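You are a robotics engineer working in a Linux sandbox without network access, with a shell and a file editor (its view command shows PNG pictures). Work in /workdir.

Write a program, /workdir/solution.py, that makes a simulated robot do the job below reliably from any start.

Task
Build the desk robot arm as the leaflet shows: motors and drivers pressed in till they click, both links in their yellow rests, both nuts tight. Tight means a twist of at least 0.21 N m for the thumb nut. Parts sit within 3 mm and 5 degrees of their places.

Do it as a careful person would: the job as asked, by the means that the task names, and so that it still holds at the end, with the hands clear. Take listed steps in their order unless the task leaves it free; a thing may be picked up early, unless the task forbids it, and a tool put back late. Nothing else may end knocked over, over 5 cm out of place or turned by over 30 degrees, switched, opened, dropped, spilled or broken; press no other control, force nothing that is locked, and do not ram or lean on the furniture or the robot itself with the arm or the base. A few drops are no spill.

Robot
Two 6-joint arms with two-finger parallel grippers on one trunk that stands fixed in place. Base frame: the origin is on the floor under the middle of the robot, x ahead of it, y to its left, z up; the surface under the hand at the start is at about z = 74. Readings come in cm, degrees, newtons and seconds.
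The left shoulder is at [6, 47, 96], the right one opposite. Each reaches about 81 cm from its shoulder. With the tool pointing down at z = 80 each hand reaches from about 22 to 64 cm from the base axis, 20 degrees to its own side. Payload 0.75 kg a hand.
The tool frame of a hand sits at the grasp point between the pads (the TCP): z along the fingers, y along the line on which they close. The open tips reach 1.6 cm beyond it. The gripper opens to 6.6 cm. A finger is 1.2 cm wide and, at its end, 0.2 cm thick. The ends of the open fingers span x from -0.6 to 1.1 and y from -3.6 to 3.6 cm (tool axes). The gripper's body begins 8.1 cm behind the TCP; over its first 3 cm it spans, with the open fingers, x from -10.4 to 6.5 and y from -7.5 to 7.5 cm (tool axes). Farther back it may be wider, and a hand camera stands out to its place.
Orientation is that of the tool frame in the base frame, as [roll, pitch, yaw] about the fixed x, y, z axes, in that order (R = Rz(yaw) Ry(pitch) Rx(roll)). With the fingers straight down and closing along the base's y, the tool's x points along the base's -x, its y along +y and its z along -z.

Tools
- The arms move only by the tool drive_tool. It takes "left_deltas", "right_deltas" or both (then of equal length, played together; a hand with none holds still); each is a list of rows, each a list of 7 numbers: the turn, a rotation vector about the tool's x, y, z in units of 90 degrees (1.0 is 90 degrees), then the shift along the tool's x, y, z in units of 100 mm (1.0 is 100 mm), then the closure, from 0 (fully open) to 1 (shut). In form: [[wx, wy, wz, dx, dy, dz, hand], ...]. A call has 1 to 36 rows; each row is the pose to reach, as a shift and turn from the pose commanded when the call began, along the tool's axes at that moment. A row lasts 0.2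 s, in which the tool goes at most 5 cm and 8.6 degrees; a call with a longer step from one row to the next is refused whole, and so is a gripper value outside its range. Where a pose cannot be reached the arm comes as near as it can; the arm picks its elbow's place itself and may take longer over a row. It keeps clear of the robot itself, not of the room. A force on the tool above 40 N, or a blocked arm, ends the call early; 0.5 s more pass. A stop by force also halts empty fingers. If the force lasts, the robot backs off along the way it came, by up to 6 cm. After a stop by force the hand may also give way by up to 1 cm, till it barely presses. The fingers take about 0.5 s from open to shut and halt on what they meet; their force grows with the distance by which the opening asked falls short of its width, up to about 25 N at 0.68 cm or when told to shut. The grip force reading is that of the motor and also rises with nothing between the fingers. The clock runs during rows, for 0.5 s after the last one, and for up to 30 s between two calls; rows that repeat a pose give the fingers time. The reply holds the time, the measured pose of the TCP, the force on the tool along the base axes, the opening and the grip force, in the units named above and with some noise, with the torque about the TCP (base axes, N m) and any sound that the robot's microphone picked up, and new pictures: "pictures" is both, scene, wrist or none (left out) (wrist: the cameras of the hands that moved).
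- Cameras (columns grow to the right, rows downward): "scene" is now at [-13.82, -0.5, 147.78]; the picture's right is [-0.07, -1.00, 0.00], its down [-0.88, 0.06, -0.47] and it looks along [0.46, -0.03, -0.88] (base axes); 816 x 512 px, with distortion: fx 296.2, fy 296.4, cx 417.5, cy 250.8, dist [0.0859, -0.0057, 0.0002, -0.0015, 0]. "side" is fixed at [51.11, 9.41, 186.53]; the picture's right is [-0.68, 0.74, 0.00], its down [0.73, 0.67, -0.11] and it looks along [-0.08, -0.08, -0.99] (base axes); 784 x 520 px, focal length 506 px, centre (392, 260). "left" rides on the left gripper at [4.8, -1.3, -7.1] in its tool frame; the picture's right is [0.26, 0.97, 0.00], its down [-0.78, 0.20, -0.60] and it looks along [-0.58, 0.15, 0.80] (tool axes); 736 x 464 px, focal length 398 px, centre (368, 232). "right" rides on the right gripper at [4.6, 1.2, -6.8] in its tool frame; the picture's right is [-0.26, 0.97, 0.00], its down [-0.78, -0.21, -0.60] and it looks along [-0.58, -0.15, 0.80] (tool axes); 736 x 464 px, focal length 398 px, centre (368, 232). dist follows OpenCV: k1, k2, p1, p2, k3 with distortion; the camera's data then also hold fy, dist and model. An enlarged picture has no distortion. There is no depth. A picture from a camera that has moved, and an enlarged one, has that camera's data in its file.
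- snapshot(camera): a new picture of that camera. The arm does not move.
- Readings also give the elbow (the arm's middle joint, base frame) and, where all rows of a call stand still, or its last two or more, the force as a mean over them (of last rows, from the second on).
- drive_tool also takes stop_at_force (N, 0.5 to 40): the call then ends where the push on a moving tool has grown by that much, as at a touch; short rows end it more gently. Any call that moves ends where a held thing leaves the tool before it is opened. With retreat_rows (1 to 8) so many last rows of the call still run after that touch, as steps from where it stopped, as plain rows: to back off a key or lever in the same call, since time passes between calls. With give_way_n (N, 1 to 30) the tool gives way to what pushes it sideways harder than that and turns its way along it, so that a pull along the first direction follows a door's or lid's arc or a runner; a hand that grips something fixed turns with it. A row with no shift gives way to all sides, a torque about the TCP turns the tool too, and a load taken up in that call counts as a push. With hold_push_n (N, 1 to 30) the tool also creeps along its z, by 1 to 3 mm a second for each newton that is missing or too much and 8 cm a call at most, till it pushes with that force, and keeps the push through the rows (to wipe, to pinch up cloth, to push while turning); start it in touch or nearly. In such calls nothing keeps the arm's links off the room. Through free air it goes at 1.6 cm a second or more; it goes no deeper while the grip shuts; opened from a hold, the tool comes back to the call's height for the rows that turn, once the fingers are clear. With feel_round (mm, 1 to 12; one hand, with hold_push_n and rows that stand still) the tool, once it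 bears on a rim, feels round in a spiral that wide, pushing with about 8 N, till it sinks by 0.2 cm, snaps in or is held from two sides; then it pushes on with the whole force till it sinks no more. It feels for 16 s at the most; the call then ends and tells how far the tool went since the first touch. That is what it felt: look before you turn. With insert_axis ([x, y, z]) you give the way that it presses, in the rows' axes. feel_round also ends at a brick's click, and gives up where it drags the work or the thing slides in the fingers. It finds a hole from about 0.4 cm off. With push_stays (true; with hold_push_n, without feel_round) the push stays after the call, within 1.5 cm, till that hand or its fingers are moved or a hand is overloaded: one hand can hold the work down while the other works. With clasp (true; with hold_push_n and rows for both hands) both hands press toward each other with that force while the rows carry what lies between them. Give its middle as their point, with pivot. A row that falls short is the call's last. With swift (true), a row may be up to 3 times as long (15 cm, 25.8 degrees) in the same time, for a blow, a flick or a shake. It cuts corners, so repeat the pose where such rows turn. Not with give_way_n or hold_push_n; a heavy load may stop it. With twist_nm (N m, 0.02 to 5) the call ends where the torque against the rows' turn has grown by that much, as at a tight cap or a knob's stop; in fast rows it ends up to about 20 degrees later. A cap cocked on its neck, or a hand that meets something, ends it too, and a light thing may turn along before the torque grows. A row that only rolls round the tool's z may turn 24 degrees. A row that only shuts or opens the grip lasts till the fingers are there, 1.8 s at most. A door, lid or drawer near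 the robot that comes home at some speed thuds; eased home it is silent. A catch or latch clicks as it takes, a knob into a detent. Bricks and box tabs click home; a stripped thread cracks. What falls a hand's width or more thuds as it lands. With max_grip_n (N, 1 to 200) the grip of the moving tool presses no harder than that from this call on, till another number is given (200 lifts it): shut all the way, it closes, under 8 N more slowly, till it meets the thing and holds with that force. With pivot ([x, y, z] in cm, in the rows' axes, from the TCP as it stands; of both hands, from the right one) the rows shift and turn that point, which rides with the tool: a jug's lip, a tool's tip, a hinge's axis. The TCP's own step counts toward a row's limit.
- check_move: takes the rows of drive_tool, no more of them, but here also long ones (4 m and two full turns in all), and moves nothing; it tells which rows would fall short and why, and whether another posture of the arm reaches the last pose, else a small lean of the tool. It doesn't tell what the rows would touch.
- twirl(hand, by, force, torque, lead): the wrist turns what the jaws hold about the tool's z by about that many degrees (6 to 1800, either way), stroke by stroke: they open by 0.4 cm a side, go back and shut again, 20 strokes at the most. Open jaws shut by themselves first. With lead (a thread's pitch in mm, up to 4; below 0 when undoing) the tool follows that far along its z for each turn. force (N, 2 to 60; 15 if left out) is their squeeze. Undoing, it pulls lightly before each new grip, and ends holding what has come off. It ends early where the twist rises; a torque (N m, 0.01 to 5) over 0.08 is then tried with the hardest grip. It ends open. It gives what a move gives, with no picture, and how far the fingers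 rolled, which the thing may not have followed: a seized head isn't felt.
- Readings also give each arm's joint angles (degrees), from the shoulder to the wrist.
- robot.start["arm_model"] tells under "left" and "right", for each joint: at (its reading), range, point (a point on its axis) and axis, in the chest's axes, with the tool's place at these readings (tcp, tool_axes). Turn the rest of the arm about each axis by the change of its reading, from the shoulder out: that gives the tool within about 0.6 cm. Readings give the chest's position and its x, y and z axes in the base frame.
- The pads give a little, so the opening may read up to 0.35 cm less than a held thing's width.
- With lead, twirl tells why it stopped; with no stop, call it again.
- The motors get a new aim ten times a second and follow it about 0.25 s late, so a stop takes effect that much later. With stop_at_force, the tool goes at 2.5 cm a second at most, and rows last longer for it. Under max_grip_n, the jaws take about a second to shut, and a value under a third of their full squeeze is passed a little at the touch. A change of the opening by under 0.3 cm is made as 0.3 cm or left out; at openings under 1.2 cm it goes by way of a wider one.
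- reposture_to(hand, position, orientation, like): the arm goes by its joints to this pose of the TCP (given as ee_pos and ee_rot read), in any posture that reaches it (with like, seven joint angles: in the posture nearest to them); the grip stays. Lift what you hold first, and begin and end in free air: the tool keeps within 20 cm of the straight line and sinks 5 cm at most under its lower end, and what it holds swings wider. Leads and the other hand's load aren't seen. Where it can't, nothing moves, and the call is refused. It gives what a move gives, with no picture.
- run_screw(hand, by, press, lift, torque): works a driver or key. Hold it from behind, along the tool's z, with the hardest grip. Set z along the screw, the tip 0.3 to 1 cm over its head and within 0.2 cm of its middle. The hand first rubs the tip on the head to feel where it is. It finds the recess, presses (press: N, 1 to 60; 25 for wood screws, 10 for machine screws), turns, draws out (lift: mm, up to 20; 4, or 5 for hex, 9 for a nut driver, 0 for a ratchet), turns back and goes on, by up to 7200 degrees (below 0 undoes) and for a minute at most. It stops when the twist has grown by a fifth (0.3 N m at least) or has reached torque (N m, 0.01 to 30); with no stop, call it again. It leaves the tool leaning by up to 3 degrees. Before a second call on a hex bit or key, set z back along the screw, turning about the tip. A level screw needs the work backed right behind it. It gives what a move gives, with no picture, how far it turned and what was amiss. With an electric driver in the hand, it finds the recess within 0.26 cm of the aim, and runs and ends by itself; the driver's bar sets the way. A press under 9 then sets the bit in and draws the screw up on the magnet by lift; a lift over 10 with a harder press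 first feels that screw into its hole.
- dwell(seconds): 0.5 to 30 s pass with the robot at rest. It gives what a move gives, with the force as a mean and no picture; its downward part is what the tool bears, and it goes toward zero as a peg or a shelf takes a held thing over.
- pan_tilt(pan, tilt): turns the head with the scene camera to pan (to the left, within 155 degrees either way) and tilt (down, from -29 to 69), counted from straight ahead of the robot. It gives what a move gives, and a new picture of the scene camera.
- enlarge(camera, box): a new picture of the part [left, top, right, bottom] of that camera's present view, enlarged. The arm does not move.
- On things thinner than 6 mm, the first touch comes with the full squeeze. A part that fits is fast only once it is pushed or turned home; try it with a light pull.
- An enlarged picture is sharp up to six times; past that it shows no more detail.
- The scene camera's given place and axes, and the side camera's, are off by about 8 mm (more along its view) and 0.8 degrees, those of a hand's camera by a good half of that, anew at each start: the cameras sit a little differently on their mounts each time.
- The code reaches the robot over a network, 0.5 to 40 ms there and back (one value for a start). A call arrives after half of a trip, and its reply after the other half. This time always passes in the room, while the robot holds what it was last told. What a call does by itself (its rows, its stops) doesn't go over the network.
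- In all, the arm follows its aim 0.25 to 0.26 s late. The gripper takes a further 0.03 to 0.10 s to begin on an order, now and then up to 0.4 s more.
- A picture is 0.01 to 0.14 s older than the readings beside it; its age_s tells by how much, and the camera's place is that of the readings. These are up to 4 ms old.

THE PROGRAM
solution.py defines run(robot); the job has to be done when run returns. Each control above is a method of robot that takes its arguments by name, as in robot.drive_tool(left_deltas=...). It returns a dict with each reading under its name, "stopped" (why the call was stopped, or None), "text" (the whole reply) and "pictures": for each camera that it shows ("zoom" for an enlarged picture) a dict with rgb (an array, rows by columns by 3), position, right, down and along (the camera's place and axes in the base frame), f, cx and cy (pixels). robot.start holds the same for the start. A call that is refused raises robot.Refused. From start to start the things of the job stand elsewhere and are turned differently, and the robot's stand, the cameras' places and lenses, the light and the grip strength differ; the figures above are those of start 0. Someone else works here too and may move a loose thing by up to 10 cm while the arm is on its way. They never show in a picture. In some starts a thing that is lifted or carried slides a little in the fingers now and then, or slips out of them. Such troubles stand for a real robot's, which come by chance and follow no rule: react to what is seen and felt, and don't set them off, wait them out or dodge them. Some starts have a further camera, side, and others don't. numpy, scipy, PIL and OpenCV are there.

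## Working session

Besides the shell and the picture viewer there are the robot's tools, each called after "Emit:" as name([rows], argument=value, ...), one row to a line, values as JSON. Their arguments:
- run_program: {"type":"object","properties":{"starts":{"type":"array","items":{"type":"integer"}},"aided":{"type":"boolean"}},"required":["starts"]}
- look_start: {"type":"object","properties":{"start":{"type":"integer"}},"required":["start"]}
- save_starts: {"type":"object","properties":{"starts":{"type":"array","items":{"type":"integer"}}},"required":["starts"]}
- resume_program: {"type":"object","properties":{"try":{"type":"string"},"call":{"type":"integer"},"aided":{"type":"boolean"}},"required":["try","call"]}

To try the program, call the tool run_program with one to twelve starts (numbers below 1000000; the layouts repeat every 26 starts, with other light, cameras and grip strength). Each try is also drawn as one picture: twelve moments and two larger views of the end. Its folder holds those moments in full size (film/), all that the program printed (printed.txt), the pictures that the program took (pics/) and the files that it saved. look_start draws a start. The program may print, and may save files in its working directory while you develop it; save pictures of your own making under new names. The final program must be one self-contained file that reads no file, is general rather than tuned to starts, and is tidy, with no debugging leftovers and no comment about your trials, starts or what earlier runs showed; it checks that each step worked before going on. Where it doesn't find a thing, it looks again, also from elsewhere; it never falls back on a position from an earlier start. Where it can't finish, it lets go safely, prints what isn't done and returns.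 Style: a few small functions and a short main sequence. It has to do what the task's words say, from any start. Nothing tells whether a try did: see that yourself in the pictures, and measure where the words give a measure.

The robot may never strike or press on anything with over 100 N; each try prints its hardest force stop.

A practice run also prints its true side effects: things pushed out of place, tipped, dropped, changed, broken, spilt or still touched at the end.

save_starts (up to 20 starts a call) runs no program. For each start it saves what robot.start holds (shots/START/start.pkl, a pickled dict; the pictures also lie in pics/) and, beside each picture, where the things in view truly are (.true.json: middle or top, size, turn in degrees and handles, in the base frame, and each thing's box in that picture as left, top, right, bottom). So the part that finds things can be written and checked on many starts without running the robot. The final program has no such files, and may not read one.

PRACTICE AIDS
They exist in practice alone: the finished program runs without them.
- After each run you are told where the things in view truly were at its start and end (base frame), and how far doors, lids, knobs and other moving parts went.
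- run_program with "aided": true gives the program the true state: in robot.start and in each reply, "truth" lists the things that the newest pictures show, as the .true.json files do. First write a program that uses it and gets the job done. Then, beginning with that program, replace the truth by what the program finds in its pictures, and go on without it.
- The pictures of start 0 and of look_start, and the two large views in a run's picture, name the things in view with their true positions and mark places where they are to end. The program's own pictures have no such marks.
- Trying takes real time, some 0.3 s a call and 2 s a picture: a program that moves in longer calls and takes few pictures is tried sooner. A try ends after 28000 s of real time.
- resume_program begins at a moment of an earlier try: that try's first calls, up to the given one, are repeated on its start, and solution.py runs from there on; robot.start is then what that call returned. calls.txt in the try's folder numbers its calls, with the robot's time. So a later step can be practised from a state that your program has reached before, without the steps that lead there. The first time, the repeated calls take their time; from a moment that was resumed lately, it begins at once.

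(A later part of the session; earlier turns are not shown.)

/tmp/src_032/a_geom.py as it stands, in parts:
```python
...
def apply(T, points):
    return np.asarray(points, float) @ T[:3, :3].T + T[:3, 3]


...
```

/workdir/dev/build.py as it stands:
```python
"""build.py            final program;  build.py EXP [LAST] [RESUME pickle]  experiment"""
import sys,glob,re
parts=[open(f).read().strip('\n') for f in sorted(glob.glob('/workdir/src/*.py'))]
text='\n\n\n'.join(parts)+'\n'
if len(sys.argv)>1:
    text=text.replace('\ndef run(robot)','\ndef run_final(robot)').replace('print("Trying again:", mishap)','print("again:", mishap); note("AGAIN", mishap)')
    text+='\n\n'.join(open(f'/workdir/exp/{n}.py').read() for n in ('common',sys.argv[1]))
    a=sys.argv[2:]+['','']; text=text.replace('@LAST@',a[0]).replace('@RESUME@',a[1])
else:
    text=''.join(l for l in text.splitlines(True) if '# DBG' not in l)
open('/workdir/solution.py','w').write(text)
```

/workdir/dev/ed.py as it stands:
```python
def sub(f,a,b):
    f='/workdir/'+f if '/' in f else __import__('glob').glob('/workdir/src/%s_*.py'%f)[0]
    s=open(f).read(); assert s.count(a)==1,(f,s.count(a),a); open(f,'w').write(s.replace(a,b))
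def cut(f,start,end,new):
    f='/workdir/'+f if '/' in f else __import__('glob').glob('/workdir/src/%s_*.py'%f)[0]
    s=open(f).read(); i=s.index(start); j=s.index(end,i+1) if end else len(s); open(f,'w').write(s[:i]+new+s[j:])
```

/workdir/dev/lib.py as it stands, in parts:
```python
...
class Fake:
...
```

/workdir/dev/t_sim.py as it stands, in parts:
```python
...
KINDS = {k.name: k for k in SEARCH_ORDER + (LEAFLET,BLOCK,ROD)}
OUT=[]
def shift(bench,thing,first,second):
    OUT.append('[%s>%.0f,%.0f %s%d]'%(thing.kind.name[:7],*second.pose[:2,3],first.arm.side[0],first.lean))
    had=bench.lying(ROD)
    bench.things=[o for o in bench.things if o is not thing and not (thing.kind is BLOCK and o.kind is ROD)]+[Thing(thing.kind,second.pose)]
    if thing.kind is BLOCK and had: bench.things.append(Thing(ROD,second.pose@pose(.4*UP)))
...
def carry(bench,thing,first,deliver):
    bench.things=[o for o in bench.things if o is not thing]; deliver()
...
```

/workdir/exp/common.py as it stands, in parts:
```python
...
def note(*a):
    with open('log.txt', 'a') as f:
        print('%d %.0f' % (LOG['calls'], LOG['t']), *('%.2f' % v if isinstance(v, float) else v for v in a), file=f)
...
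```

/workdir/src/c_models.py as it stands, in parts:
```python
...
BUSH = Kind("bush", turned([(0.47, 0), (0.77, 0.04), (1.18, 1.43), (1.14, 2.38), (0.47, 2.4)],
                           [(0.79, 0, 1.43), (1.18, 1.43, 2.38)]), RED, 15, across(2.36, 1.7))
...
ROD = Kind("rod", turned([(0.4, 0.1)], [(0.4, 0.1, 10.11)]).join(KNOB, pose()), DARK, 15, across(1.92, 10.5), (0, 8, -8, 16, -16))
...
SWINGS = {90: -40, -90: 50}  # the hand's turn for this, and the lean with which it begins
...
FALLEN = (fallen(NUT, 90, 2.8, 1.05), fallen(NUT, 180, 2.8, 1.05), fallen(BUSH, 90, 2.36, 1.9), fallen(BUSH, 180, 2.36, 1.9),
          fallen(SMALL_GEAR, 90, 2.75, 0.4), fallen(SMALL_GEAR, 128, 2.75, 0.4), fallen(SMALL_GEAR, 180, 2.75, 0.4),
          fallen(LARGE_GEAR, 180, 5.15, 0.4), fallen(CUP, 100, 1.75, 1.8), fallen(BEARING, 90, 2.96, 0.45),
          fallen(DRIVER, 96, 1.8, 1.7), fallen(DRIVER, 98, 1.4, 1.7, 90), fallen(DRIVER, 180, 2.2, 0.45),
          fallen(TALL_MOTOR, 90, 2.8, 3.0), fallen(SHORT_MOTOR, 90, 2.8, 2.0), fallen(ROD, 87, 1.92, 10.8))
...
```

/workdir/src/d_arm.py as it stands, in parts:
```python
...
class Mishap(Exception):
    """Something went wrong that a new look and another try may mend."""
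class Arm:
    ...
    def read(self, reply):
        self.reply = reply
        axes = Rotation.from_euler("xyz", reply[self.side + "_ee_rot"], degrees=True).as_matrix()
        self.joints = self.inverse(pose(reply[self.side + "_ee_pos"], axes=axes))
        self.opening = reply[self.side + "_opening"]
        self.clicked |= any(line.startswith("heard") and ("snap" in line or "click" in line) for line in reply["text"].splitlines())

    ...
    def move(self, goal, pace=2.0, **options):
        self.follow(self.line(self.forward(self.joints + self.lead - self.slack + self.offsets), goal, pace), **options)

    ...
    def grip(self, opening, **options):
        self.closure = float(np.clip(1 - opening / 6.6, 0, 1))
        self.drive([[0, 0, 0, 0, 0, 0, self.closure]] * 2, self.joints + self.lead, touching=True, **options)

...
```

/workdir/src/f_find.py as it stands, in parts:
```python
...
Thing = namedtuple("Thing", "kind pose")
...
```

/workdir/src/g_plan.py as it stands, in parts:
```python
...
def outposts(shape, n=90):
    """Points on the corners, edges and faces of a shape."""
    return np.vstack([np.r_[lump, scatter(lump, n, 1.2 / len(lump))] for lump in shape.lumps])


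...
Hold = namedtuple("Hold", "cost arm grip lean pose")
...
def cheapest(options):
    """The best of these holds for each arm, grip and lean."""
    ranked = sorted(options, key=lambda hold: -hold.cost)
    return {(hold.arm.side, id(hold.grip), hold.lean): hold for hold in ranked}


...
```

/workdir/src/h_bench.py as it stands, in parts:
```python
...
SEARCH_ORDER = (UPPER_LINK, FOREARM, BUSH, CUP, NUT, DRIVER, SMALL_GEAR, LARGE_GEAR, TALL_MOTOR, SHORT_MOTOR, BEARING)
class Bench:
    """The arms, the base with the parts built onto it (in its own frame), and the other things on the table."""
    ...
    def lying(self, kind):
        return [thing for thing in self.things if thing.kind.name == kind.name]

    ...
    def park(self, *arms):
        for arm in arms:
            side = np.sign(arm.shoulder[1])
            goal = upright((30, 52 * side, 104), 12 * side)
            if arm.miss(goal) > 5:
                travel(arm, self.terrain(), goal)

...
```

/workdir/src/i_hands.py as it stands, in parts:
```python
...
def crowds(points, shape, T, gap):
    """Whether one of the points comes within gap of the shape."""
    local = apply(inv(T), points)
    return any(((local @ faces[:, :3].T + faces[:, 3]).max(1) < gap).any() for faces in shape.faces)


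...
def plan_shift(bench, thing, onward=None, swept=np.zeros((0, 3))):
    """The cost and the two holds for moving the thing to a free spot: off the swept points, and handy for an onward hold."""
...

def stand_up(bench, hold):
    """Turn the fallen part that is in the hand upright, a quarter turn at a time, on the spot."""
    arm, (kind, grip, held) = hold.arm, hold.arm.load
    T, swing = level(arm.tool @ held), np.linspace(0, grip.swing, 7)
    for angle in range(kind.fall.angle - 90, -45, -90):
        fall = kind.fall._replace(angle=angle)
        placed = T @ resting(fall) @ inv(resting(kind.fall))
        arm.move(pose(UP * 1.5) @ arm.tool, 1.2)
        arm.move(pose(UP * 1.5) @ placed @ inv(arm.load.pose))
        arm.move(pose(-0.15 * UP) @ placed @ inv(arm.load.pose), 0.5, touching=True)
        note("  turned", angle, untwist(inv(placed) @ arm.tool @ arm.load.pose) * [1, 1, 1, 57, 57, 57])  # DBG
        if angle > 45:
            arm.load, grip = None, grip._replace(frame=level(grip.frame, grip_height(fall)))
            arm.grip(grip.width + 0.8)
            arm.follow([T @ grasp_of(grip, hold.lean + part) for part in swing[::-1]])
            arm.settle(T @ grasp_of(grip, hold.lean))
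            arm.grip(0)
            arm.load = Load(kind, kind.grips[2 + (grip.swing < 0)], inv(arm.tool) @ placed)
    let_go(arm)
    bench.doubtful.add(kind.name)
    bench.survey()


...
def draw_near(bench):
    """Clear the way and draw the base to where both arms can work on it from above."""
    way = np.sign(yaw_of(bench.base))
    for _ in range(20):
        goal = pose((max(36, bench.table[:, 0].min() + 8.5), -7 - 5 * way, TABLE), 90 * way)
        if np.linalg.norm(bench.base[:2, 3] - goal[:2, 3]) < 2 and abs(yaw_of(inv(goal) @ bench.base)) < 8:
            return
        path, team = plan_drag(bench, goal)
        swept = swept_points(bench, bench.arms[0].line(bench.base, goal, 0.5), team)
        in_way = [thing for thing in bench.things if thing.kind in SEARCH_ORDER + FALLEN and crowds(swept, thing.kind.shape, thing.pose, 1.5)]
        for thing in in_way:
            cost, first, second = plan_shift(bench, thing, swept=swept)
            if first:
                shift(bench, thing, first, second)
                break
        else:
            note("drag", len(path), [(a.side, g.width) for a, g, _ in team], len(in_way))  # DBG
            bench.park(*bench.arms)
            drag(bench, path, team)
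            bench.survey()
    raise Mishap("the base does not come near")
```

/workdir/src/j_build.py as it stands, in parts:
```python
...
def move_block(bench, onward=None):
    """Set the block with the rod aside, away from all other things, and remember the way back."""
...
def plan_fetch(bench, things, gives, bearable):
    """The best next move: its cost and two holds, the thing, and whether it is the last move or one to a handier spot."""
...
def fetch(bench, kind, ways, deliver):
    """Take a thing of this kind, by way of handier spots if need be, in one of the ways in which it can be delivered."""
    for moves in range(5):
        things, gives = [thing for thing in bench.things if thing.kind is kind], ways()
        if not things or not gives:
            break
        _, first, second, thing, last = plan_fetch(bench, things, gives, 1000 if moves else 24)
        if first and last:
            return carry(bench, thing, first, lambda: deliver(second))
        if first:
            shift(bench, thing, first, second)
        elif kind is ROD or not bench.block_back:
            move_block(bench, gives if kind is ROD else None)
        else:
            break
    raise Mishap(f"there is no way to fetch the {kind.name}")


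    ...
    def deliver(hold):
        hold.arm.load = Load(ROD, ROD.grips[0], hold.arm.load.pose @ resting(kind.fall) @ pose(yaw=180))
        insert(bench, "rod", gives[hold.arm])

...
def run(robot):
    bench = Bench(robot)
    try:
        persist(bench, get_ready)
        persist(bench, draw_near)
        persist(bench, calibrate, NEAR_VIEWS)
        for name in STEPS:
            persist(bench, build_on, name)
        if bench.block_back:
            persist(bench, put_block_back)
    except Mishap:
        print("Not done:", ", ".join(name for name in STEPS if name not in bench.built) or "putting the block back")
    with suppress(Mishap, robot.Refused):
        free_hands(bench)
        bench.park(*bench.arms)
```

```bash
cd /workdir; cut -c1-190 runs/033_start13/log.txt
```

```text
180 0 shift to [48. 48.]
180 0 take nut left 0 [56.12 39.07]
183 319   seen 0.75 85 [ 0.2   0.15 -0.05  0.01 -0.18 -0.  ]
185 321   seen 0.84 85 [ 0.02  0.01 -0.03  0.   -0.17  0.  ]
194 330   load 0.92 66 [ 0.11  0.03 -0.    0.14 -0.79  0.24]
199 336 take nut left -40 [48.01 48.02]
202 340   seen 0.95 85 [-0.15  0.08 -0.13  0.05  0.01 -0.  ]
204 343   seen 0.90 84 [ 0.04 -0.01 -0.02 -0.01  0.07 -0.  ]
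212 355 DROPPED nut [47.89 47.87]
223 367   identify nut [52.21 45.97] [(0, np.float64(0.57)), (90, np.float64(0.65)), (180, np.float64(0.44))]
227 373   identify nut [ 46.51 -22.1 ] [(0, np.float64(0.91)), (90, np.float64(0.64)), (180, np.float64(0.34))]
227 373 survey [37.38 -1.58] -91.35 []
227 373 STATES nut [90] 0
227 373 take nut left 50 [52.76 45.86]
231 382   seen 0.76 84 [-0.19 -0.09 -0.14 -0.   -1.21 -2.94]
233 384   seen 0.80 83 [ 0.08  0.02  0.02  0.   -0.39  1.05]
240 395   turned 0 [ 0.02  0.03  0.1  -0.02 -0.29  0.03]
255 412   identify nut [ 46.51 -21.75] [(0, np.float64(0.88)), (90, np.float64(0.65)), (180, np.float64(0.34))]
259 419   identify nut [51.86 44.9 ] [(0, np.float64(0.9)), (90, np.float64(0.64)), (180, np.float64(0.49))]
259 419 survey [37.38 -1.58] -91.35 []
259 419 STATES nut [] 0
259 419 shift to [42. 42.]
259 419 take bush left 0 [33.18 24.03]
262 425   seen 0.73 78 [ 0.    0.07  0.1  -0.06  0.06 -0.  ]
264 427   seen 0.84 83 [ 0.01 -0.01 -0.03 -0.06  0.1   0.  ]
270 434   load 0.79 67 [-0.01 -0.01 -0.05  0.15  0.17  0.  ]
275 440 take bush left -40 [42.08 41.85]
278 445   seen 0.88 83 [ 0.07  0.01  0.07 -0.04 -0.06 -0.  ]
280 447   seen 0.94 77 [-0.02 -0.   -0.01  0.03 -0.    0.  ]
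288 459 DROPPED bush [41.9 41.9]
299 472   identify bush [47.69 30.95] [(0, np.float64(0.49)), (90, np.float64(0.89)), (180, np.float64(0.42))]
299 472 survey [37.38 -1.58] -91.36 []
299 472 STATES bush [90] 0
299 472 shift to [ 57. -51.]
299 472 take block right 24 [ 69.13 -37.51]
303 480   seen 0.97 60 [-0.01 -0.24  0.08 -0.05 -0.1  -0.62]
305 482   seen 0.92 60 [ 0.    0.02  0.   -0.06 -0.09  0.01]
312 489   load 0.90 51 [ 0.08 -0.03  0.04 -0.28 -0.25  0.29]
328 507   identify bush [47.69 30.95] [(0, np.float64(0.5)), (90, np.float64(0.92)), (180, np.float64(0.45))]
328 507 survey [37.38 -1.58] -91.35 []
328 507 AGAIN there is no way to fetch the bush
339 518   identify bush [47.69 30.95] [(0, np.float64(0.48)), (90, np.float64(0.9)), (180, np.float64(0.57))]
339 518 survey [37.38 -1.58] -91.36 []
339 518 STATES bush [90] 0
339 518 AGAIN there is no way to fetch the bush
350 529   identify bush [47.69 30.95] [(0, np.float64(0.45)), (90, np.float64(0.92)), (180, np.float64(0.41))]
350 529 survey [37.38 -1.58] -91.35 []
350 529 STATES bush [90] 0
350 529 AGAIN there is no way to fetch the bush
361 539   identify bush [47.69 30.95] [(0, np.float64(0.45)), (90, np.float64(0.89)), (180, np.float64(0.48))]
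361 539 survey [37.38 -1.58] -91.35 []
361 539 STATES bush [90] 0
361 539 AGAIN there is no way to fetch the bush
372 550   identify bush [47.69 30.95] [(0, np.float64(0.52)), (90, np.float64(0.92)), (180, np.float64(0.5))]
372 550 survey [37.38 -1.58] -91.35 []
372 550 STATES bush [90] 0
372 550 AGAIN there is no way to fetch the bush
372 550 FAILED bush too many tries
383 560   identify bush [47.69 30.95] [(0, np.float64(0.47)), (90, np.float64(0.93)), (180, np.float64(0.5))]
383 560 survey [37.38 -1.58] -91.36 []
383 560 shift to [42. 39.]
383 560 take driver left 0 [38.5  24.53]
386 565   seen 0.92 97 [-0.06  0.1  -0.04  0.08  0.14 -0.33]
388 567   seen 0.91 105 [ 0.02 -0.03  0.01  0.19  0.02 -0.39]
394 573   load 0.95 60 [-0.02  0.01 -0.    0.06 -0.6   0.06]
399 579 take driver left -40 [41.91 39.01]
402 585   seen 0.97 106 [ 0.01  0.05 -0.03  0.03  0.19  0.  ]
404 587   seen 0.86 98 [-0.   -0.02 -0.    0.01  0.15  0.12]
412 600 DROPPED driver [41.84 38.95]
424 613   identify bush [47.69 30.95] [(0, np.float64(0.49)), (90, np.float64(0.89)), (180, np.float64(0.48))]
428 620   identify driver [ 42.02 -24.03] [(0, np.float64(0.9)), (96, np.float64(0.64)), (98, np.float64(0.49)), (180, np.float64(0.63))]
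432 627   identify driver [41.81 41.48] [(0, np.float64(0.97)), (96, np.float64(0.75)), (98, np.float64(0.83)), (180, np.float64(0.56))]
432 627 survey [37.38 -1.58] -91.36 []
432 627 STATES driver [] 0
432 627 take small gear right -40 [ 35.92 -30.07]
436 634   seen 0.94 128 [ 0.08 -0.12 -0.   -0.04  0.2  -0.07]
438 636   seen 0.94 130 [-0.01  0.04 -0.02 -0.08  0.22  0.05]
446 648 DROPPED small gear [ 35.65 -30.19]
458 662   identify bush [47.69 30.95] [(0, np.float64(0.45)), (90, np.float64(0.93)), (180, np.float64(0.48))]
462 668   identify small gear [ 35.12 -28.33] [(0, np.float64(0.53)), (90, np.float64(0.59)), (128, np.float64(0.43)), (180, np.float64(0.96))]
466 676   identify small gear [70.5  31.29] [(0, np.float64(0.87)), (90, np.float64(0.6)), (128, np.float64(0.48)), (180, np.float64(0.53))]
466 676 survey [37.38 -1.58] -91.36 []
466 676 STATES small gear [180] 0
466 676 take small gear right -40 [ 34.56 -28.53]
470 684   seen 0.92 66 [ 0.02  0.03 -0.05  0.02 -1.13  0.29]
472 687   seen 0.96 67 [-0.02  0.01 -0.03  0.   -0.9  -0.26]
479 698   turned 90 [-0.02  0.07 -0.03  0.2  -0.31  0.12]
487 713   turned 0 [ 0.03  0.1   0.02  0.17 -0.2  -0.45]
504 732   identify bush [47.69 30.95] [(0, np.float64(0.49)), (90, np.float64(0.93)), (180, np.float64(0.46))]
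508 739   identify small gear [ 34.79 -27.68] [(0, np.float64(0.89)), (90, np.float64(0.56)), (128, np.float64(0.48)), (180, np.float64(0.64))]
512 747   identify small gear [70.5  31.29] [(0, np.float64(0.81)), (90, np.float64(0.57)), (128, np.float64(0.52)), (180, np.float64(0.51))]
512 747 survey [37.38 -1.58] -91.35 []
512 747 STATES small gear [] 0
512 747 shift to [39. 27.]
512 747 take cup left 0 [41.72 18.19]
515 752   seen 0.93 96 [ 0.06  0.06  0.11  0.07 -0.22 -0.  ]
517 754   seen 0.90 93 [-0.03  0.02 -0.02  0.05 -0.23  0.  ]
523 760   load 0.98 57 [-0.01 -0.02 -0.05  0.33 -0.41 -0.  ]
528 768 take cup left -40 [38.95 26.96]
531 772   seen 0.91 94 [ 0.06 -0.04  0.05  0.1   0.17  0.  ]
533 774   seen 0.97 95 [-0.01 -0.01 -0.    0.2   0.33  0.  ]
541 787 DROPPED cup [38.96 26.89]
552 799   identify bush [47.88 31.2 ] [(0, np.float64(0.47)), (90, np.float64(0.91)), (180, np.float64(0.47))]
555 802   identify cup [33.4  22.96] [(0, np.float64(0.93)), (100, np.float64(0.66))]
555 802 survey [37.38 -1.58] -91.36 []
555 802 STATES cup [] 0
555 802 shift to [ 45. -42.]
555 802 take short motor right 22 [ 68.41 -29.67]
559 811   seen 0.73 135 [ 0.26 -0.29 -0.1  -0.01 -0.12  1.03]
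561 813   seen 0.78 134 [ 0.01  0.02  0.    0.05 -0.07 -0.04]
570 823   load 0.80 108 [ 0.04 -0.01  0.16 -0.03 -0.3  -0.07]
575 830 take short motor right -40 [ 44.94 -42.06]
579 837   seen 0.56 135 [-0.02 -0.   -0.15 -0.29  0.1   2.51]
581 839   seen 0.79 139 [ 0.01  0.08  0.05 -0.08  0.48 -2.18]
590 852 DROPPED short motor [ 44.83 -42.12]
601 864   identify bush [47.69 30.95] [(0, np.float64(0.43)), (90, np.float64(0.91)), (180, np.float64(0.51))]
605 870   identify short motor [ 43.72 -41.43] [(0, np.float64(0.44)), (90, np.float64(0.71))]
605 870 survey [37.38 -1.58] -91.36 []
605 870 STATES short motor [90] 0
605 870 shift to [ 39.21 -48.37]
605 870 take short motor right 0 [ 44.54 -42.07]
608 876   seen 0.52 133 [ 0.06  0.02  0.   -0.03 -4.04 -1.76]
610 878   seen 0.52 132 [-0.04 -0.01 -0.02  0.   -2.31  1.43]
617 889   load 0.64 107 [ 0.1  -0.   -0.03 -0.04  1.19  1.73]
622 895 take short motor right -40 [ 39.18 -48.35]
626 905   seen 0.62 133 [ 0.06 -0.07  0.03 -0.05 -1.38  0.38]
628 907   seen 0.55 131 [-0.06 -0.02 -0.06 -0.01 -1.02 -0.02]
635 918   turned 0 [ 0.06 -0.08  0.02 -0.35 -0.3   0.01]
651 938   identify bush [47.69 30.95] [(0, np.float64(0.49)), (90, np.float64(0.89)), (180, np.float64(0.55))]
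655 944   identify short motor [ 37.99 -47.3 ] [(0, np.float64(0.79)), (90, np.float64(0.5))]
655 944 survey [37.38 -1.58] -91.36 []
655 944 STATES short motor [] 0
656 946 ===== x cpu 71.72
```

View /workdir/runs/033_start13/film.png

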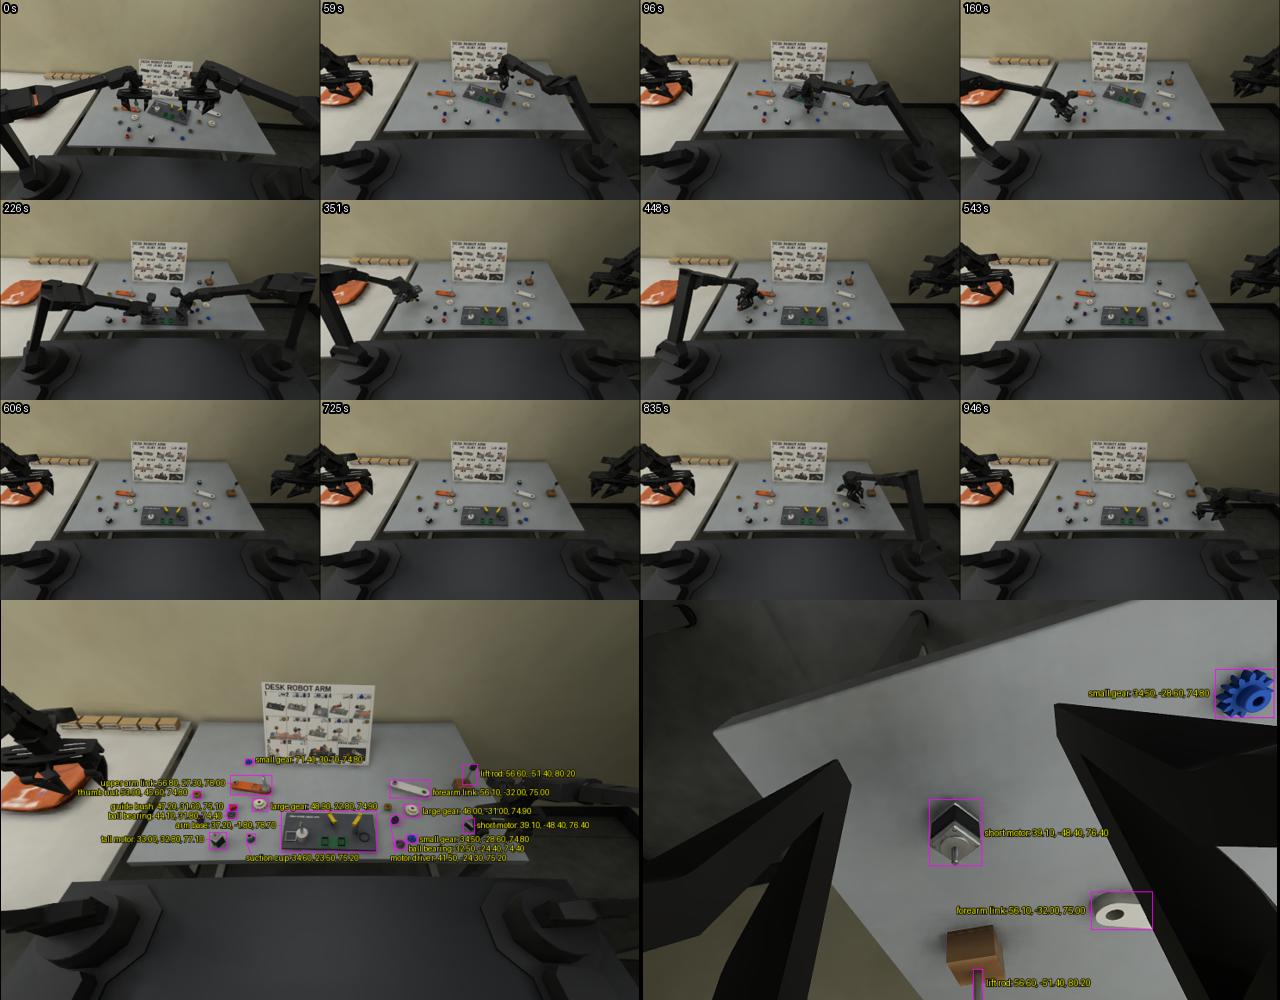

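```bash
cd /workdir; cat > /tmp/e.py <<'E'
exec(open('/workdir/dev/ed.py').read())
sub('i','''def stand_up(bench, hold):''','''def clear_away(bench, swept, gap, spared=None):
    """Move one of the loose parts that come within gap of these points to a free spot. Whether there was one to move."""
    for thing in bench.things:
        if thing is not spared and thing.kind in SEARCH_ORDER + FALLEN and crowds(swept, thing.kind.shape, thing.pose, gap):
            _, first, second = plan_shift(bench, thing, swept=swept)
            if first:
                shift(bench, thing, first, second)
                return True
    return False


def stand_up(bench, hold):''')
cut('i','        in_way = [thing','            bench.park(*bench.arms)','''        if not clear_away(bench, swept, 1.5):
            note("drag", len(path), [(a.side, g.width) for a, g, _ in team])  # DBG
''')
sub('i','for _ in range(20):\n        goal','for _ in range(24):\n        goal')
cut('j','    for moves in range(5):','    raise Mishap(f"there is no way to fetch','''    for moves in range(7):
        things, gives = [thing for thing in bench.things if thing.kind is kind], ways()
        if not things or not gives:
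            break
        _, first, second, thing, last = plan_fetch(bench, things, gives, 1000 if moves else 24)
        if first and last:
            return carry(bench, thing, first, lambda: deliver(second))
        if first:
            shift(bench, thing, first, second)
        elif kind is ROD:
            move_block(bench, gives)
        elif not any(clear_away(bench, apply(thing.pose, outposts(kind.shape)), gap, thing) for gap in (1.5, 4)):
            if bench.block_back:
                break
            move_block(bench)
''')
E
python3 /tmp/e.py; cat > /tmp/t4.py <<'E'
exec(open('/workdir/dev/t_sim.py').read().split('for s in map')[0])
S=pickle.load(open('runs/033_start13/state_x.pkl','rb'))
K=KINDS|dict(enumerate(FALLEN))
B=Bench(Fake(13)); B.base=S['base']; B.table=S['table']; B.things=[Thing(K[n],T) for n,T in S['loose']]
def stand_up(b,h): OUT.append('stand')
st=B.lying(BUSH)[0].kind
turns = cheapest(Hold(0, arm, grip, SWINGS[grip.swing], None) for arm in B.arms for grip in st.grips if grip.swing)
try: fetch(B, st, lambda: turns, lambda hold: stand_up(B, hold))
except Mishap as m: print(m)
print(OUT)
E
(python3 /tmp/t4.py; python3 dev/t_sim.py 22 1 ) & python3 dev/t_sim.py 4 12 20; wait
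```

```text
['[bearing>48,39 l0]', '[bush>42,49 l0]', 'stand']
4 [bush>30,-33 r0] [cup>30,9 l0] [small g>45,24 l0] [small g>39,-33 r0] [short m>33,-48 r0] [bearing>48,-39 r0] drag2 l8/41 r0/73 [driver>33,9 l0] r16/75 r0/90 [tall mo>30,9 l0] r8/100 [upper l>31,9 l0] r16/91 r0/94 r0/89 r0/89 l16/34 r0/83 r0/74 l-24/30 l16/31 [nut>30,12 l0] [nut>42,-33 r22] r0/77 r0/34 r8/47 47s
22 [cup>42,-33 r0] [nut>57,-45 r0] [bearing>45,12 l16] drag2 [cup>33,12 r22] l-8/42 [driver>33,9 l0] r16/85 [driver>33,9 l8] r16/44 [bearing>48,-3 l34] r8/97 [tall mo>33,9 l0] r16/103 [upper l>51,-15 l34] r0/89 r0/94 r0/89 r0/89 l16/34 r0/83 r0/74 [small g>33,12 l8] r16/97 l16/31 [nut>33,9 l16] [nut>54,-27 r16] r0/77 r0/34 [block>57,-39 r24] r8/47 [block>72,-48 r24] 44s
12 [cup>36,18 l0] [driver>33,-33 r0] [driver>39,-33 r0] [small g>45,24 l0] [small g>54,-33 r8] [bearing>48,-39 r0] drag2 l8/40 r0/71 r8/66 r0/88 [tall mo>33,9 l0] r16/102 [upper l>51,-12 l22] r0/88 r0/93 r0/87 r0/88 l16/32 [short m>57,-39 r34] r0/82 r-16/52 l-24/28 l16/29 [nut>33,9 l22] [nut>51,-30 r16] r0/76 l8/44 r8/46 55s
1 [bush>36,-39 r0] [cup>33,-33 r0] [nut>45,24 l0] [nut>36,-48 r0] [driver>33,30 l0] [small g>39,15 l0] drag2 [cup>48,0 r16] l16/53 [driver>48,0 l16] r16/85 [driver>48,0 l-16] r16/75 r16/105 [tall mo>33,9 l16] r16/103 [upper l>48,-2 l34] r16/92 [small g>33,9 l0] r16/109 r0/89 r0/89 [bearing>57,-51 r34] r0/79 r0/83 r0/74 [small g>33,9 l0] r16/97 l16/31 [nut>33,12 l0] [nut>51,-24 r22] r0/77 r0/34 r8/47 69s
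20 [forearm>30,-48 r0] [bush>39,-33 r0] [nut>51,-27 r0] [driver>36,-39 r0] [small g>27,-42 r0] [tall mo>42,27 l0] [short m>39,21 l8] drag2 l8/41 r0/73 [driver>33,9 l0] r16/75 r0/90 [tall mo>30,9 l0] r8/100 [upper l>30,9 l0] r16/92 r0/94 [large g>30,12 l0] r16/104 r0/89 l16/34 [short m>45,18 l0] l22/23 r0/74 l-24/30 [large g>57,-51 r34] r0/77 [nut>30,12 l0] [nut>54,-27 r22] r0/77 r0/34 r8/47 63s
```

```bash
cd /workdir; python3 dev/build.py main x
```

```text
(no output)
```

Emit:
run_program(starts=[48,49])

```text
start 48: the program ran to its end; ended at 1991 s after 1486 calls; force stops 0; side effects: none; picture: runs/034_start48/film.png
truly, at the start (base frame, cm): arm base middle [59.2, -15.2, 78.7], turned 85.0 degrees; upper arm link middle [36.8, 22.8, 78.0], turned -140.0 degrees; forearm link middle [48.4, -51.3, 75.0], turned 97.0 degrees; ball bearing middle [65.3, 12.3, 74.4], turned -110.0 degrees; large gear middle [56.5, 32.6, 74.9], turned -171.0 degrees; small gear middle [39.0, 7.2, 74.8], turned -54.0 degrees; ball bearing middle [34.3, -8.9, 74.4], turned -107.0 degrees; large gear middle [33.3, -39.3, 74.9], turned 111.0 degrees; small gear middle [41.2, -40.1, 74.8], turned -127.0 degrees; suction cup middle [33.8, -16.5, 75.2], turned -41.0 degrees; guide bush middle [50.2, -37.9, 75.2], turned -83.0 degrees; lift rod middle [70.9, -49.4, 80.2], turned -119.0 degrees; tall motor middle [47.0, 38.8, 77.1], turned -50.0 degrees; short motor middle [56.9, -35.5, 76.4], turned 161.0 degrees; thumb nut middle [63.9, 21.3, 74.8], turned -163.0 degrees; motor driver middle [34.7, 33.7, 75.2], turned 39.0 degrees
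truly, at the end (base frame, cm): arm base middle [36.7, -12.8, 78.7], turned 88.0 degrees; upper arm link middle [36.6, -16.2, 82.9], turned 118.0 degrees; forearm link middle [36.6, -6.2, 83.5], turned 59.0 degrees; ball bearing middle [39.5, -21.4, 78.4], turned -137.0 degrees; large gear middle [33.8, -10.9, 84.7], turned -179.0 degrees; small gear middle [35.6, -14.1, 84.7], turned -84.0 degrees; ball bearing middle [33.8, -10.9, 82.0], turned -98.0 degrees; large gear middle [39.5, -21.4, 81.2], turned 119.0 degrees; small gear middle [39.4, -25.1, 81.2], turned -110.0 degrees; suction cup middle [39.6, -1.5, 76.6], turned 27.0 degrees; guide bush middle [39.5, -1.6, 83.6], turned -15.0 degrees; lift rod middle [59.3, -49.0, 77.2], turned -71.0 degrees; tall motor middle [39.4, -25.1, 78.6], turned -2.0 degrees; short motor middle [35.5, -14.1, 82.8], turned -62.0 degrees; thumb nut middle [33.8, -10.9, 86.4], turned 147.0 degrees; motor driver middle [41.3, -14.2, 76.8], turned -92.0 degrees
again: the nut slipped out of the fingers
again: the base is not where it was
again: the base is not where it was
again: the rod is not where it was
again: the rod is not where it was
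again: the rod is not where it was
again: the rod is not where it was
Stopped: too many tries
built 16 cpu 158

start 49: the program ran to its end; ended at 1851 s after 1315 calls; force stops 0; side effects: none; picture: runs/034_start49/film.png
truly, at the start (base frame, cm): arm base middle [50.0, -2.6, 78.7], turned 80.0 degrees; upper arm link middle [45.6, 36.6, 78.0], turned -43.0 degrees; forearm link middle [43.2, -27.6, 75.0], turned 9.0 degrees; ball bearing middle [56.0, 22.0, 74.4], turned -42.0 degrees; large gear middle [31.1, 29.3, 74.9], turned -73.0 degrees; small gear middle [36.1, 4.3, 74.8], turned 124.0 degrees; ball bearing middle [34.7, -20.3, 74.4], turned -69.0 degrees; large gear middle [28.6, -35.2, 74.9], turned -113.0 degrees; small gear middle [31.4, -4.0, 74.8], turned 169.0 degrees; suction cup middle [30.3, -27.1, 75.2], turned 102.0 degrees; guide bush middle [30.3, 5.3, 75.2], turned 39.0 degrees; lift rod middle [43.8, -37.5, 80.2], turned -62.0 degrees; tall motor middle [30.7, 15.9, 77.1], turned -121.0 degrees; short motor middle [29.2, -13.5, 76.4], turned 72.0 degrees; thumb nut middle [57.1, 29.7, 74.8], turned -12.0 degrees; motor driver middle [45.0, 22.0, 75.2], turned -115.0 degrees
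truly, at the end (base frame, cm): arm base middle [37.9, -10.8, 78.7], turned 85.0 degrees; upper arm link middle [37.6, -14.1, 82.9], turned 115.0 degrees; forearm link middle [38.3, -4.2, 83.5], turned 55.0 degrees; ball bearing middle [35.1, -8.7, 82.0], turned -86.0 degrees; large gear middle [35.1, -8.6, 84.7], turned -68.0 degrees; small gear middle [36.6, -12.0, 84.7], turned -50.0 degrees; ball bearing middle [40.1, -19.5, 78.4], turned -62.0 degrees; large gear middle [40.1, -19.6, 81.2], turned -71.0 degrees; small gear middle [39.8, -23.2, 81.2], turned 111.0 degrees; suction cup middle [41.4, 0.4, 76.6], turned -88.0 degrees; guide bush middle [41.5, 0.3, 83.6], turned 40.0 degrees; lift rod middle [47.4, -35.8, 77.2], turned -63.0 degrees; tall motor middle [39.8, -23.2, 78.6], turned 175.0 degrees; short motor middle [36.6, -12.0, 82.8], turned -155.0 degrees; thumb nut middle [35.1, -8.7, 86.4], turned 146.0 degrees; motor driver middle [42.4, -12.4, 76.8], turned -96.0 degrees
again: the small gear is not where it was
again: the base is not where it was
again: the rod is not where it was
again: the rod is not where it was
again: the rod is not where it was
again: the rod is not where it was
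Stopped: too many tries
built 16 cpu 145
```

```bash
cd /workdir; for s in 48 49; do echo == $s; grep -A200 "===== rod" runs/034_start$s/log.txt | cut -c1-170 | head -60; done; ls -l --time-style=full-iso runs/034_start48/state_{ready,cup,rod}.pkl runs/034_start49/state_{ready,cup,rod}.pkl runs/032_start*/state_{ready,rod}.pkl | cut -c30-
```

```text
== 48
1355 1817 ===== rod cpu 119.02
1355 1817 shift to [ 57. -48.]
1355 1817 take block right 24 [ 72.39 -47.87]
1359 1827   seen 0.95 57 [-0.16 -0.15  0.21  0.   -0.24 -0.03]
1361 1828   seen 0.98 60 [-0.03  0.02  0.04  0.14 -0.31  0.11]
1369 1837   load 0.84 51 [ 0.09 -0.07  0.07  0.21  0.4  -0.43]
1382 1847 survey [ 37.03 -12.04] 90.02 []
1382 1847 take rod right 8 [ 57.29 -47.97]
1385 1858   seen 0.82 57 [-0.09 -0.18  0.05  0.24 -0.06  0.  ]
1387 1860   seen 0.82 57 [ 0.   -0.03 -0.    0.2   0.    0.  ]
1397 1874   load 0.97 93 [-0.03 -0.05 -0.05  2.02 -0.16 -0.  ]
1397 1874   base 0.38 21 [ 0.05 -0.   -0.  ]
1397 1874   part bush 0.22 12 [ 0.01 -0.01  0.    0.    0.    0.  ]
1397 1874   HOP rod right 8 (0, 0) 30.49
1400 1877     land 0.58 [0.08 0.06 0.58] 1.70
1401 1878     land 0.43 [-0.    0.05  0.58] -4.40
1402 1878     land 0.23 [0.08 0.17 0.56] 2.30
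1403 1879     land 0.20 [0.02 0.12 0.31] -2.20
1404 1880     land 0.20 [0.04 0.01 0.17] 1.40
1405 1881     land 0.00 [-0.16 -0.04 -0.09] -2.70
1406 1882     land -0.20 [-0.14 -0.09 -0.12] 1.50
1407 1882     land -0.40 [-0.1  -0.06 -0.2 ] -0.80
1408 1883     land -0.60 [-0.02  0.11 -0.22] 5.20
1409 1884     land -0.80 [ 0.28  0.56 -0.22] 7.70
1410 1884   load 0.97 80 [-0.04 -0.01 -0.   -0.36  3.75 -0.  ]
1410 1884   base 0.28 14 [ 0.   -0.05  0.  ]
1410 1884   PROBE rod right kin [0.28 0.56 8.18] seen [-0.   -0.11  8.2 ] tilt 3.28 ahead [0.5  0.52]
1413 1888   load 0.98 83 [-0.05 -0.01  0.01 -0.45  4.66 -0.01]
1413 1888   base 0.30 15 [0.02 0.   0.  ]
1418 1896   load 0.91 79 [-0.   -0.    0.   -0.18 -0.34 -0.  ]
1423 1904 AGAIN the base is not where it was
1434 1918   identify rod [ 64.1  -46.55] [(87, np.float64(0.57))]
1434 1918 survey [ 37.04 -12.04] 90.00 []
1434 1918 shift to [ 52.71 -59.48]
1434 1918 take rod right 8 [ 65.13 -46.74]
1437 1922   seen 0.26 66 [ 0.11  0.13  0.06  0.    0.67 -1.13]
1437 1922 AGAIN the rod is not where it was
1448 1938   identify rod [ 64.1  -46.55] [(87, np.float64(0.62))]
1448 1938 survey [ 37.04 -12.04] 90.01 []
1448 1938 shift to [ 52.71 -59.48]
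1448 1938 take rod right 8 [ 65.1  -46.76]
1451 1942   seen 0.53 66 [ -0.03   0.07   0.03   0.03   4.81 -10.1 ]
1453 1945   seen 0.38 68 [-0.05 -0.   -0.    0.    4.36 -1.28]
1453 1945 AGAIN the rod is not where it was
1465 1961   identify rod [ 64.1  -46.55] [(87, np.float64(0.55))]
1465 1961 survey [ 37.04 -12.04] 89.99 []
1465 1961 shift to [ 52.71 -59.48]
1465 1961 take rod right 8 [ 65.11 -46.72]
1468 1965   seen 0.28 68 [ 0.14  0.13  0.04 -0.    0.47  0.4 ]
1468 1965 AGAIN the rod is not where it was
1479 1980   identify rod [ 64.1  -46.55] [(87, np.float64(0.63))]
1479 1980 survey [ 37.04 -12.03] 90.00 []
1479 1980 shift to [ 52.71 -59.48]
1479 1980 take rod right 8 [ 65.1  -46.74]
1482 1984   seen 0.47 66 [ -0.03   0.06   0.03   0.02   4.96 -10.2 ]
1484 1987   seen 0.30 69 [ 0.02 -0.02  0.    0.01  2.85 -0.26]
1484 1987 AGAIN the rod is not where it was
1484 1987 Stopped too many tries
== 49
1230 1737 ===== rod cpu 115.39
1230 1737 take rod right 16 [ 43.47 -37.66]
1235 1746   seen 0.79 57 [ 0.04  0.2  -0.05  0.15 -0.09 -0.  ]
1237 1748   seen 0.82 57 [ 0.01 -0.    0.    0.06 -0.07  0.  ]
1247 1760   load 1.00 74 [ 0.08  0.02  0.11 -0.13 -0.97 -0.  ]
1247 1760   base 0.00 0 [0. 0. 0.]
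1252 1768   load 0.85 71 [-0.02  0.    0.01  0.03  0.18 -0.  ]
1257 1775 AGAIN the base is not where it was
1269 1790   identify rod [ 50.21 -33.31] [(87, np.float64(0.5))]
1269 1790 survey [ 37.52 -10.82] 84.57 []
1269 1790 take rod right 16 [ 43.48 -37.69]
1272 1794   seen 0.18 57 [ 0.31  0.95  0.01  0.07 -0.   -0.  ]
1272 1794 AGAIN the rod is not where it was
1283 1808   identify rod [ 50.21 -33.31] [(87, np.float64(0.56))]
1283 1808 survey [ 37.51 -10.82] 84.58 []
1283 1808 shift to [ 51.52 -40.29]
1283 1808 take rod right 0 [ 51.1  -33.73]
1286 1812   seen 0.22 67 [ 0.21 -0.01  0.01 -0.    1.61  0.62]
1286 1812 AGAIN the rod is not where it was
1297 1827   identify rod [ 50.21 -33.31] [(87, np.float64(0.55))]
1297 1827 survey [ 37.51 -10.81] 84.59 []
1297 1827 take rod right 16 [ 43.49 -37.7 ]
1300 1831   seen 0.12 57 [ 0.45  1.    0.    0.07 -0.02 -0.  ]
1300 1831 AGAIN the rod is not where it was
1311 1845   identify rod [ 50.21 -33.31] [(87, np.float64(0.51))]
1311 1845 survey [ 37.51 -10.81] 84.58 []
1311 1845 take rod right 16 [ 43.49 -37.69]
1314 1848   seen 0.14 57 [ 0.5   1.19  0.01  0.09 -0.02 -0.  ]
1314 1848 AGAIN the rod is not where it was
1314 1848 Stopped too many tries
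5 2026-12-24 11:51:34.157222882 +0000 runs/032_start13/state_ready.pkl
9 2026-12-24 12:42:19.071385171 +0000 runs/032_start13/state_rod.pkl
4 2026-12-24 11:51:32.591884650 +0000 runs/032_start15/state_ready.pkl
0 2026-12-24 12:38:37.270080162 +0000 runs/032_start15/state_rod.pkl
9 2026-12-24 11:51:33.809966815 +0000 runs/032_start16/state_ready.pkl
3 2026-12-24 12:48:20.657459076 +0000 runs/032_start16/state_rod.pkl
1 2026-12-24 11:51:35.110163692 +0000 runs/032_start17/state_ready.pkl
6 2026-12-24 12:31:27.048254033 +0000 runs/032_start17/state_rod.pkl
1 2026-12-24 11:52:08.425010215 +0000 runs/032_start19/state_ready.pkl
2 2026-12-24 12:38:53.427004588 +0000 runs/032_start19/state_rod.pkl
3 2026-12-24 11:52:04.352076796 +0000 runs/032_start22/state_ready.pkl
3 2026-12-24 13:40:51.545655058 +0000 runs/034_start48/state_cup.pkl
1 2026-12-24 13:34:52.452405858 +0000 runs/034_start48/state_ready.pkl
9 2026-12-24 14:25:12.168948570 +0000 runs/034_start48/state_rod.pkl
1 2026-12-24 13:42:11.486433899 +0000 runs/034_start49/state_cup.pkl
9 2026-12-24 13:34:52.333015710 +0000 runs/034_start49/state_ready.pkl
7 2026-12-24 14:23:00.724510133 +0000 runs/034_start49/state_rod.pkl
```

```bash
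cd /workdir; python3 - <<'E'
import cv2,numpy as np
fs=['034_start48/v1397','034_start48/v1410','034_start49/v1247','032_start13/']
import glob
l=open('runs/032_start13/log.txt').read().split('\n'); n=[x.split()[0] for x in l if 'HOP rod' in x][0]; fs[3]+='v%04d'%int(n)
ims=[cv2.resize(cv2.imread('runs/%s.jpg'%f),(736,464)) for f in fs]
cv2.imwrite('/tmp/m.png',np.vstack([np.hstack(ims[:2]),np.hstack(ims[2:])]))
E
grep -h -B2 "HOP rod" runs/032_*/log.txt | cut -c1-100; for s in 48 49; do grep -h "HOP\|AGAIN\|CHECK" runs/034_start$s/log.txt | awk '/HOP/{n++; next} {print n, $0; n=0}' | cut -c1-110; done
```

```text
1232 1637   base 0.70 867 [-0.03  0.01 -0.  ]
1232 1637   part bush 0.06 3 [-0.02 -0.01  0.    0.   -0.    0.  ]
1232 1637   HOP rod right 16 (0, 0) 85.98
--
1237 1619   base 0.83 723 [ 0.02  0.04 -0.01]
1237 1619   part bush 0.75 63 [-0.05 -0.03  0.    0.   -0.01 -0.  ]
1237 1619   HOP rod right 0 (0, 0) 67.69
--
1486 1772   base 0.90 714 [ 0.02 -0.01 -0.  ]
1486 1772   part bush 0.74 62 [ 0.   -0.01  0.   -0.   -0.    0.  ]
1486 1772   HOP rod right 0 (0, 0) 70.73
--
1103 1422   base 0.89 666 [ 0.03 -0.03  0.  ]
1103 1422   part bush 0.92 61 [ 0.01  0.05  0.   -0.01 -0.    0.  ]
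1103 1422   HOP rod right 0 (0, 0) 71.40
--
1116 1433   base 0.92 626 [-0.02  0.06  0.  ]
1116 1433   part bush 0.86 58 [ 0.02  0.05  0.   -0.01 -0.   -0.  ]
1116 1433   HOP rod right 0 (0, 0) 71.09
--
1254 1616   base 0.82 706 [-0.04 -0.07 -0.01]
1254 1616   part bush 0.80 61 [-0.01 -0.05  0.    0.01 -0.    0.  ]
1254 1616   HOP rod right 0 (0, 0) 71.37
1 244 388   CHECK cup 0.80 99 [ 0.   -0.01  0.08 -0.23 -0.57 -0.  ]
1 294 453   CHECK first driver 0.80 99 [-0.01 -0.06 -0.04 -0.87  0.22 -0.29]
5 406 572   CHECK second driver 0.85 99 [ 0.03  0.03 -0.    0.89 -0.8  -0.2 ]
1 474 661   CHECK shoulder bearing 0.71 123 [ 0.05 -0.01 -0.06  0.74 -0.58  0.  ]
1 531 735   CHECK tall motor 0.63 121 [ 0.03 -0.02 -0.2   0.11  0.77 -2.51]
2 620 856   CHECK upper link 0.78 288 [ 0.05 -0.03 -0.02  0.03 -0.24  0.19]
2 666 903   CHECK shoulder small gear 0.88 129 [-0.02  0.01  0.04 -0.62  0.05 -0.52]
1 733 995   CHECK shoulder large gear 0.84 189 [ 0.01  0.03  0.06  0.03 -0.15  0.84]
1 845 1156   CHECK shoulder nut 0.67 84 [ 0.1   0.1   0.35 -0.28  0.22 -0.  ]
1 893 1220   CHECK elbow bearing 0.88 122 [-0.01 -0.01  0.01 -0.35  0.11 -0.  ]
1 928 1265   CHECK short motor 0.74 129 [-0.12  0.03  0.05  0.24  1.01 -0.25]
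1 976 1314   CHECK forearm link 0.87 145 [-0.06  0.01 -0.06  0.11  0.62 -0.41]
1 1031 1384   CHECK elbow small gear 0.78 125 [-0.01 -0.12  0.1  -0.9   0.23 -0.29]
1 1088 1465   CHECK elbow large gear 0.85 211 [ 0.   -0.   -0.05 -0.35 -0.37  2.37]
0 1104 1484 AGAIN the nut slipped out of the fingers
1 1272 1718   CHECK elbow nut 0.92 84 [ 0.    0.11 -0.24  0.08  0.55  0.  ]
1 1309 1766 AGAIN the base is not where it was
1 1354 1816   CHECK bush 0.85 78 [ 0.02 -0.01 -0.06 -0.03  0.2   0.  ]
1 1423 1904 AGAIN the base is not where it was
0 1437 1922 AGAIN the rod is not where it was
0 1453 1945 AGAIN the rod is not where it was
0 1468 1965 AGAIN the rod is not where it was
0 1484 1987 AGAIN the rod is not where it was
1 274 455   CHECK cup 0.68 99 [ 0.02  0.01 -0.08  0.57  0.24 -0.01]
1 332 542   CHECK first driver 0.91 98 [-0.02  0.07 -0.02 -0.92  0.43 -0.51]
1 388 622   CHECK second driver 0.82 97 [ 0.11 -0.01 -0.12 -0.67 -0.61 -0.14]
1 432 669   CHECK shoulder bearing 0.54 119 [-0.02  0.04  0.14 -0.57  0.58 -0.  ]
1 487 743   CHECK tall motor 0.60 118 [-0.05  0.04  0.02  0.45  0.58 -0.17]
1 556 840   CHECK upper link 0.68 256 [-0.06 -0.01  0.13 -0.16  0.85 -0.06]
1 594 879   CHECK shoulder small gear 0.70 126 [-0.01 -0.03 -0.02 -1.25 -0.4   0.52]
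1 664 974   CHECK shoulder large gear 0.39 188 [ 0.01  0.01 -0.1   0.14 -0.16  0.69]
1 804 1164   CHECK shoulder nut 0.62 84 [-0.    0.01 -0.05  0.44 -0.35 -0.  ]
1 848 1216   CHECK elbow bearing 0.84 123 [ 0.01  0.    0.04 -0.36 -0.06 -0.  ]
1 881 1261   CHECK short motor 0.61 122 [-0.09  0.   -0.07  0.16  1.67 -3.36]
1 923 1313   CHECK forearm link 0.82 147 [-0.04  0.01  0.03 -0.08  0.49 -0.29]
0 929 1326 AGAIN the small gear is not where it was
1 974 1384   CHECK elbow small gear 0.91 128 [-0.   -0.01  0.17  0.29  0.56  0.68]
1 1045 1489   CHECK elbow large gear 0.89 211 [-0.01 -0.02 -0.04  0.01 -0.09 -2.81]
1 1194 1693   CHECK elbow nut 0.74 84 [ 0.04 -0.04 -0.14 -0.05 -0.37  0.  ]
1 1229 1735   CHECK bush 0.75 77 [ 0.01  0.06  0.14 -0.    0.01 -0.  ]
0 1257 1775 AGAIN the base is not where it was
0 1272 1794 AGAIN the rod is not where it was
0 1286 1812 AGAIN the rod is not where it was
0 1300 1831 AGAIN the rod is not where it was
0 1314 1848 AGAIN the rod is not where it was
```

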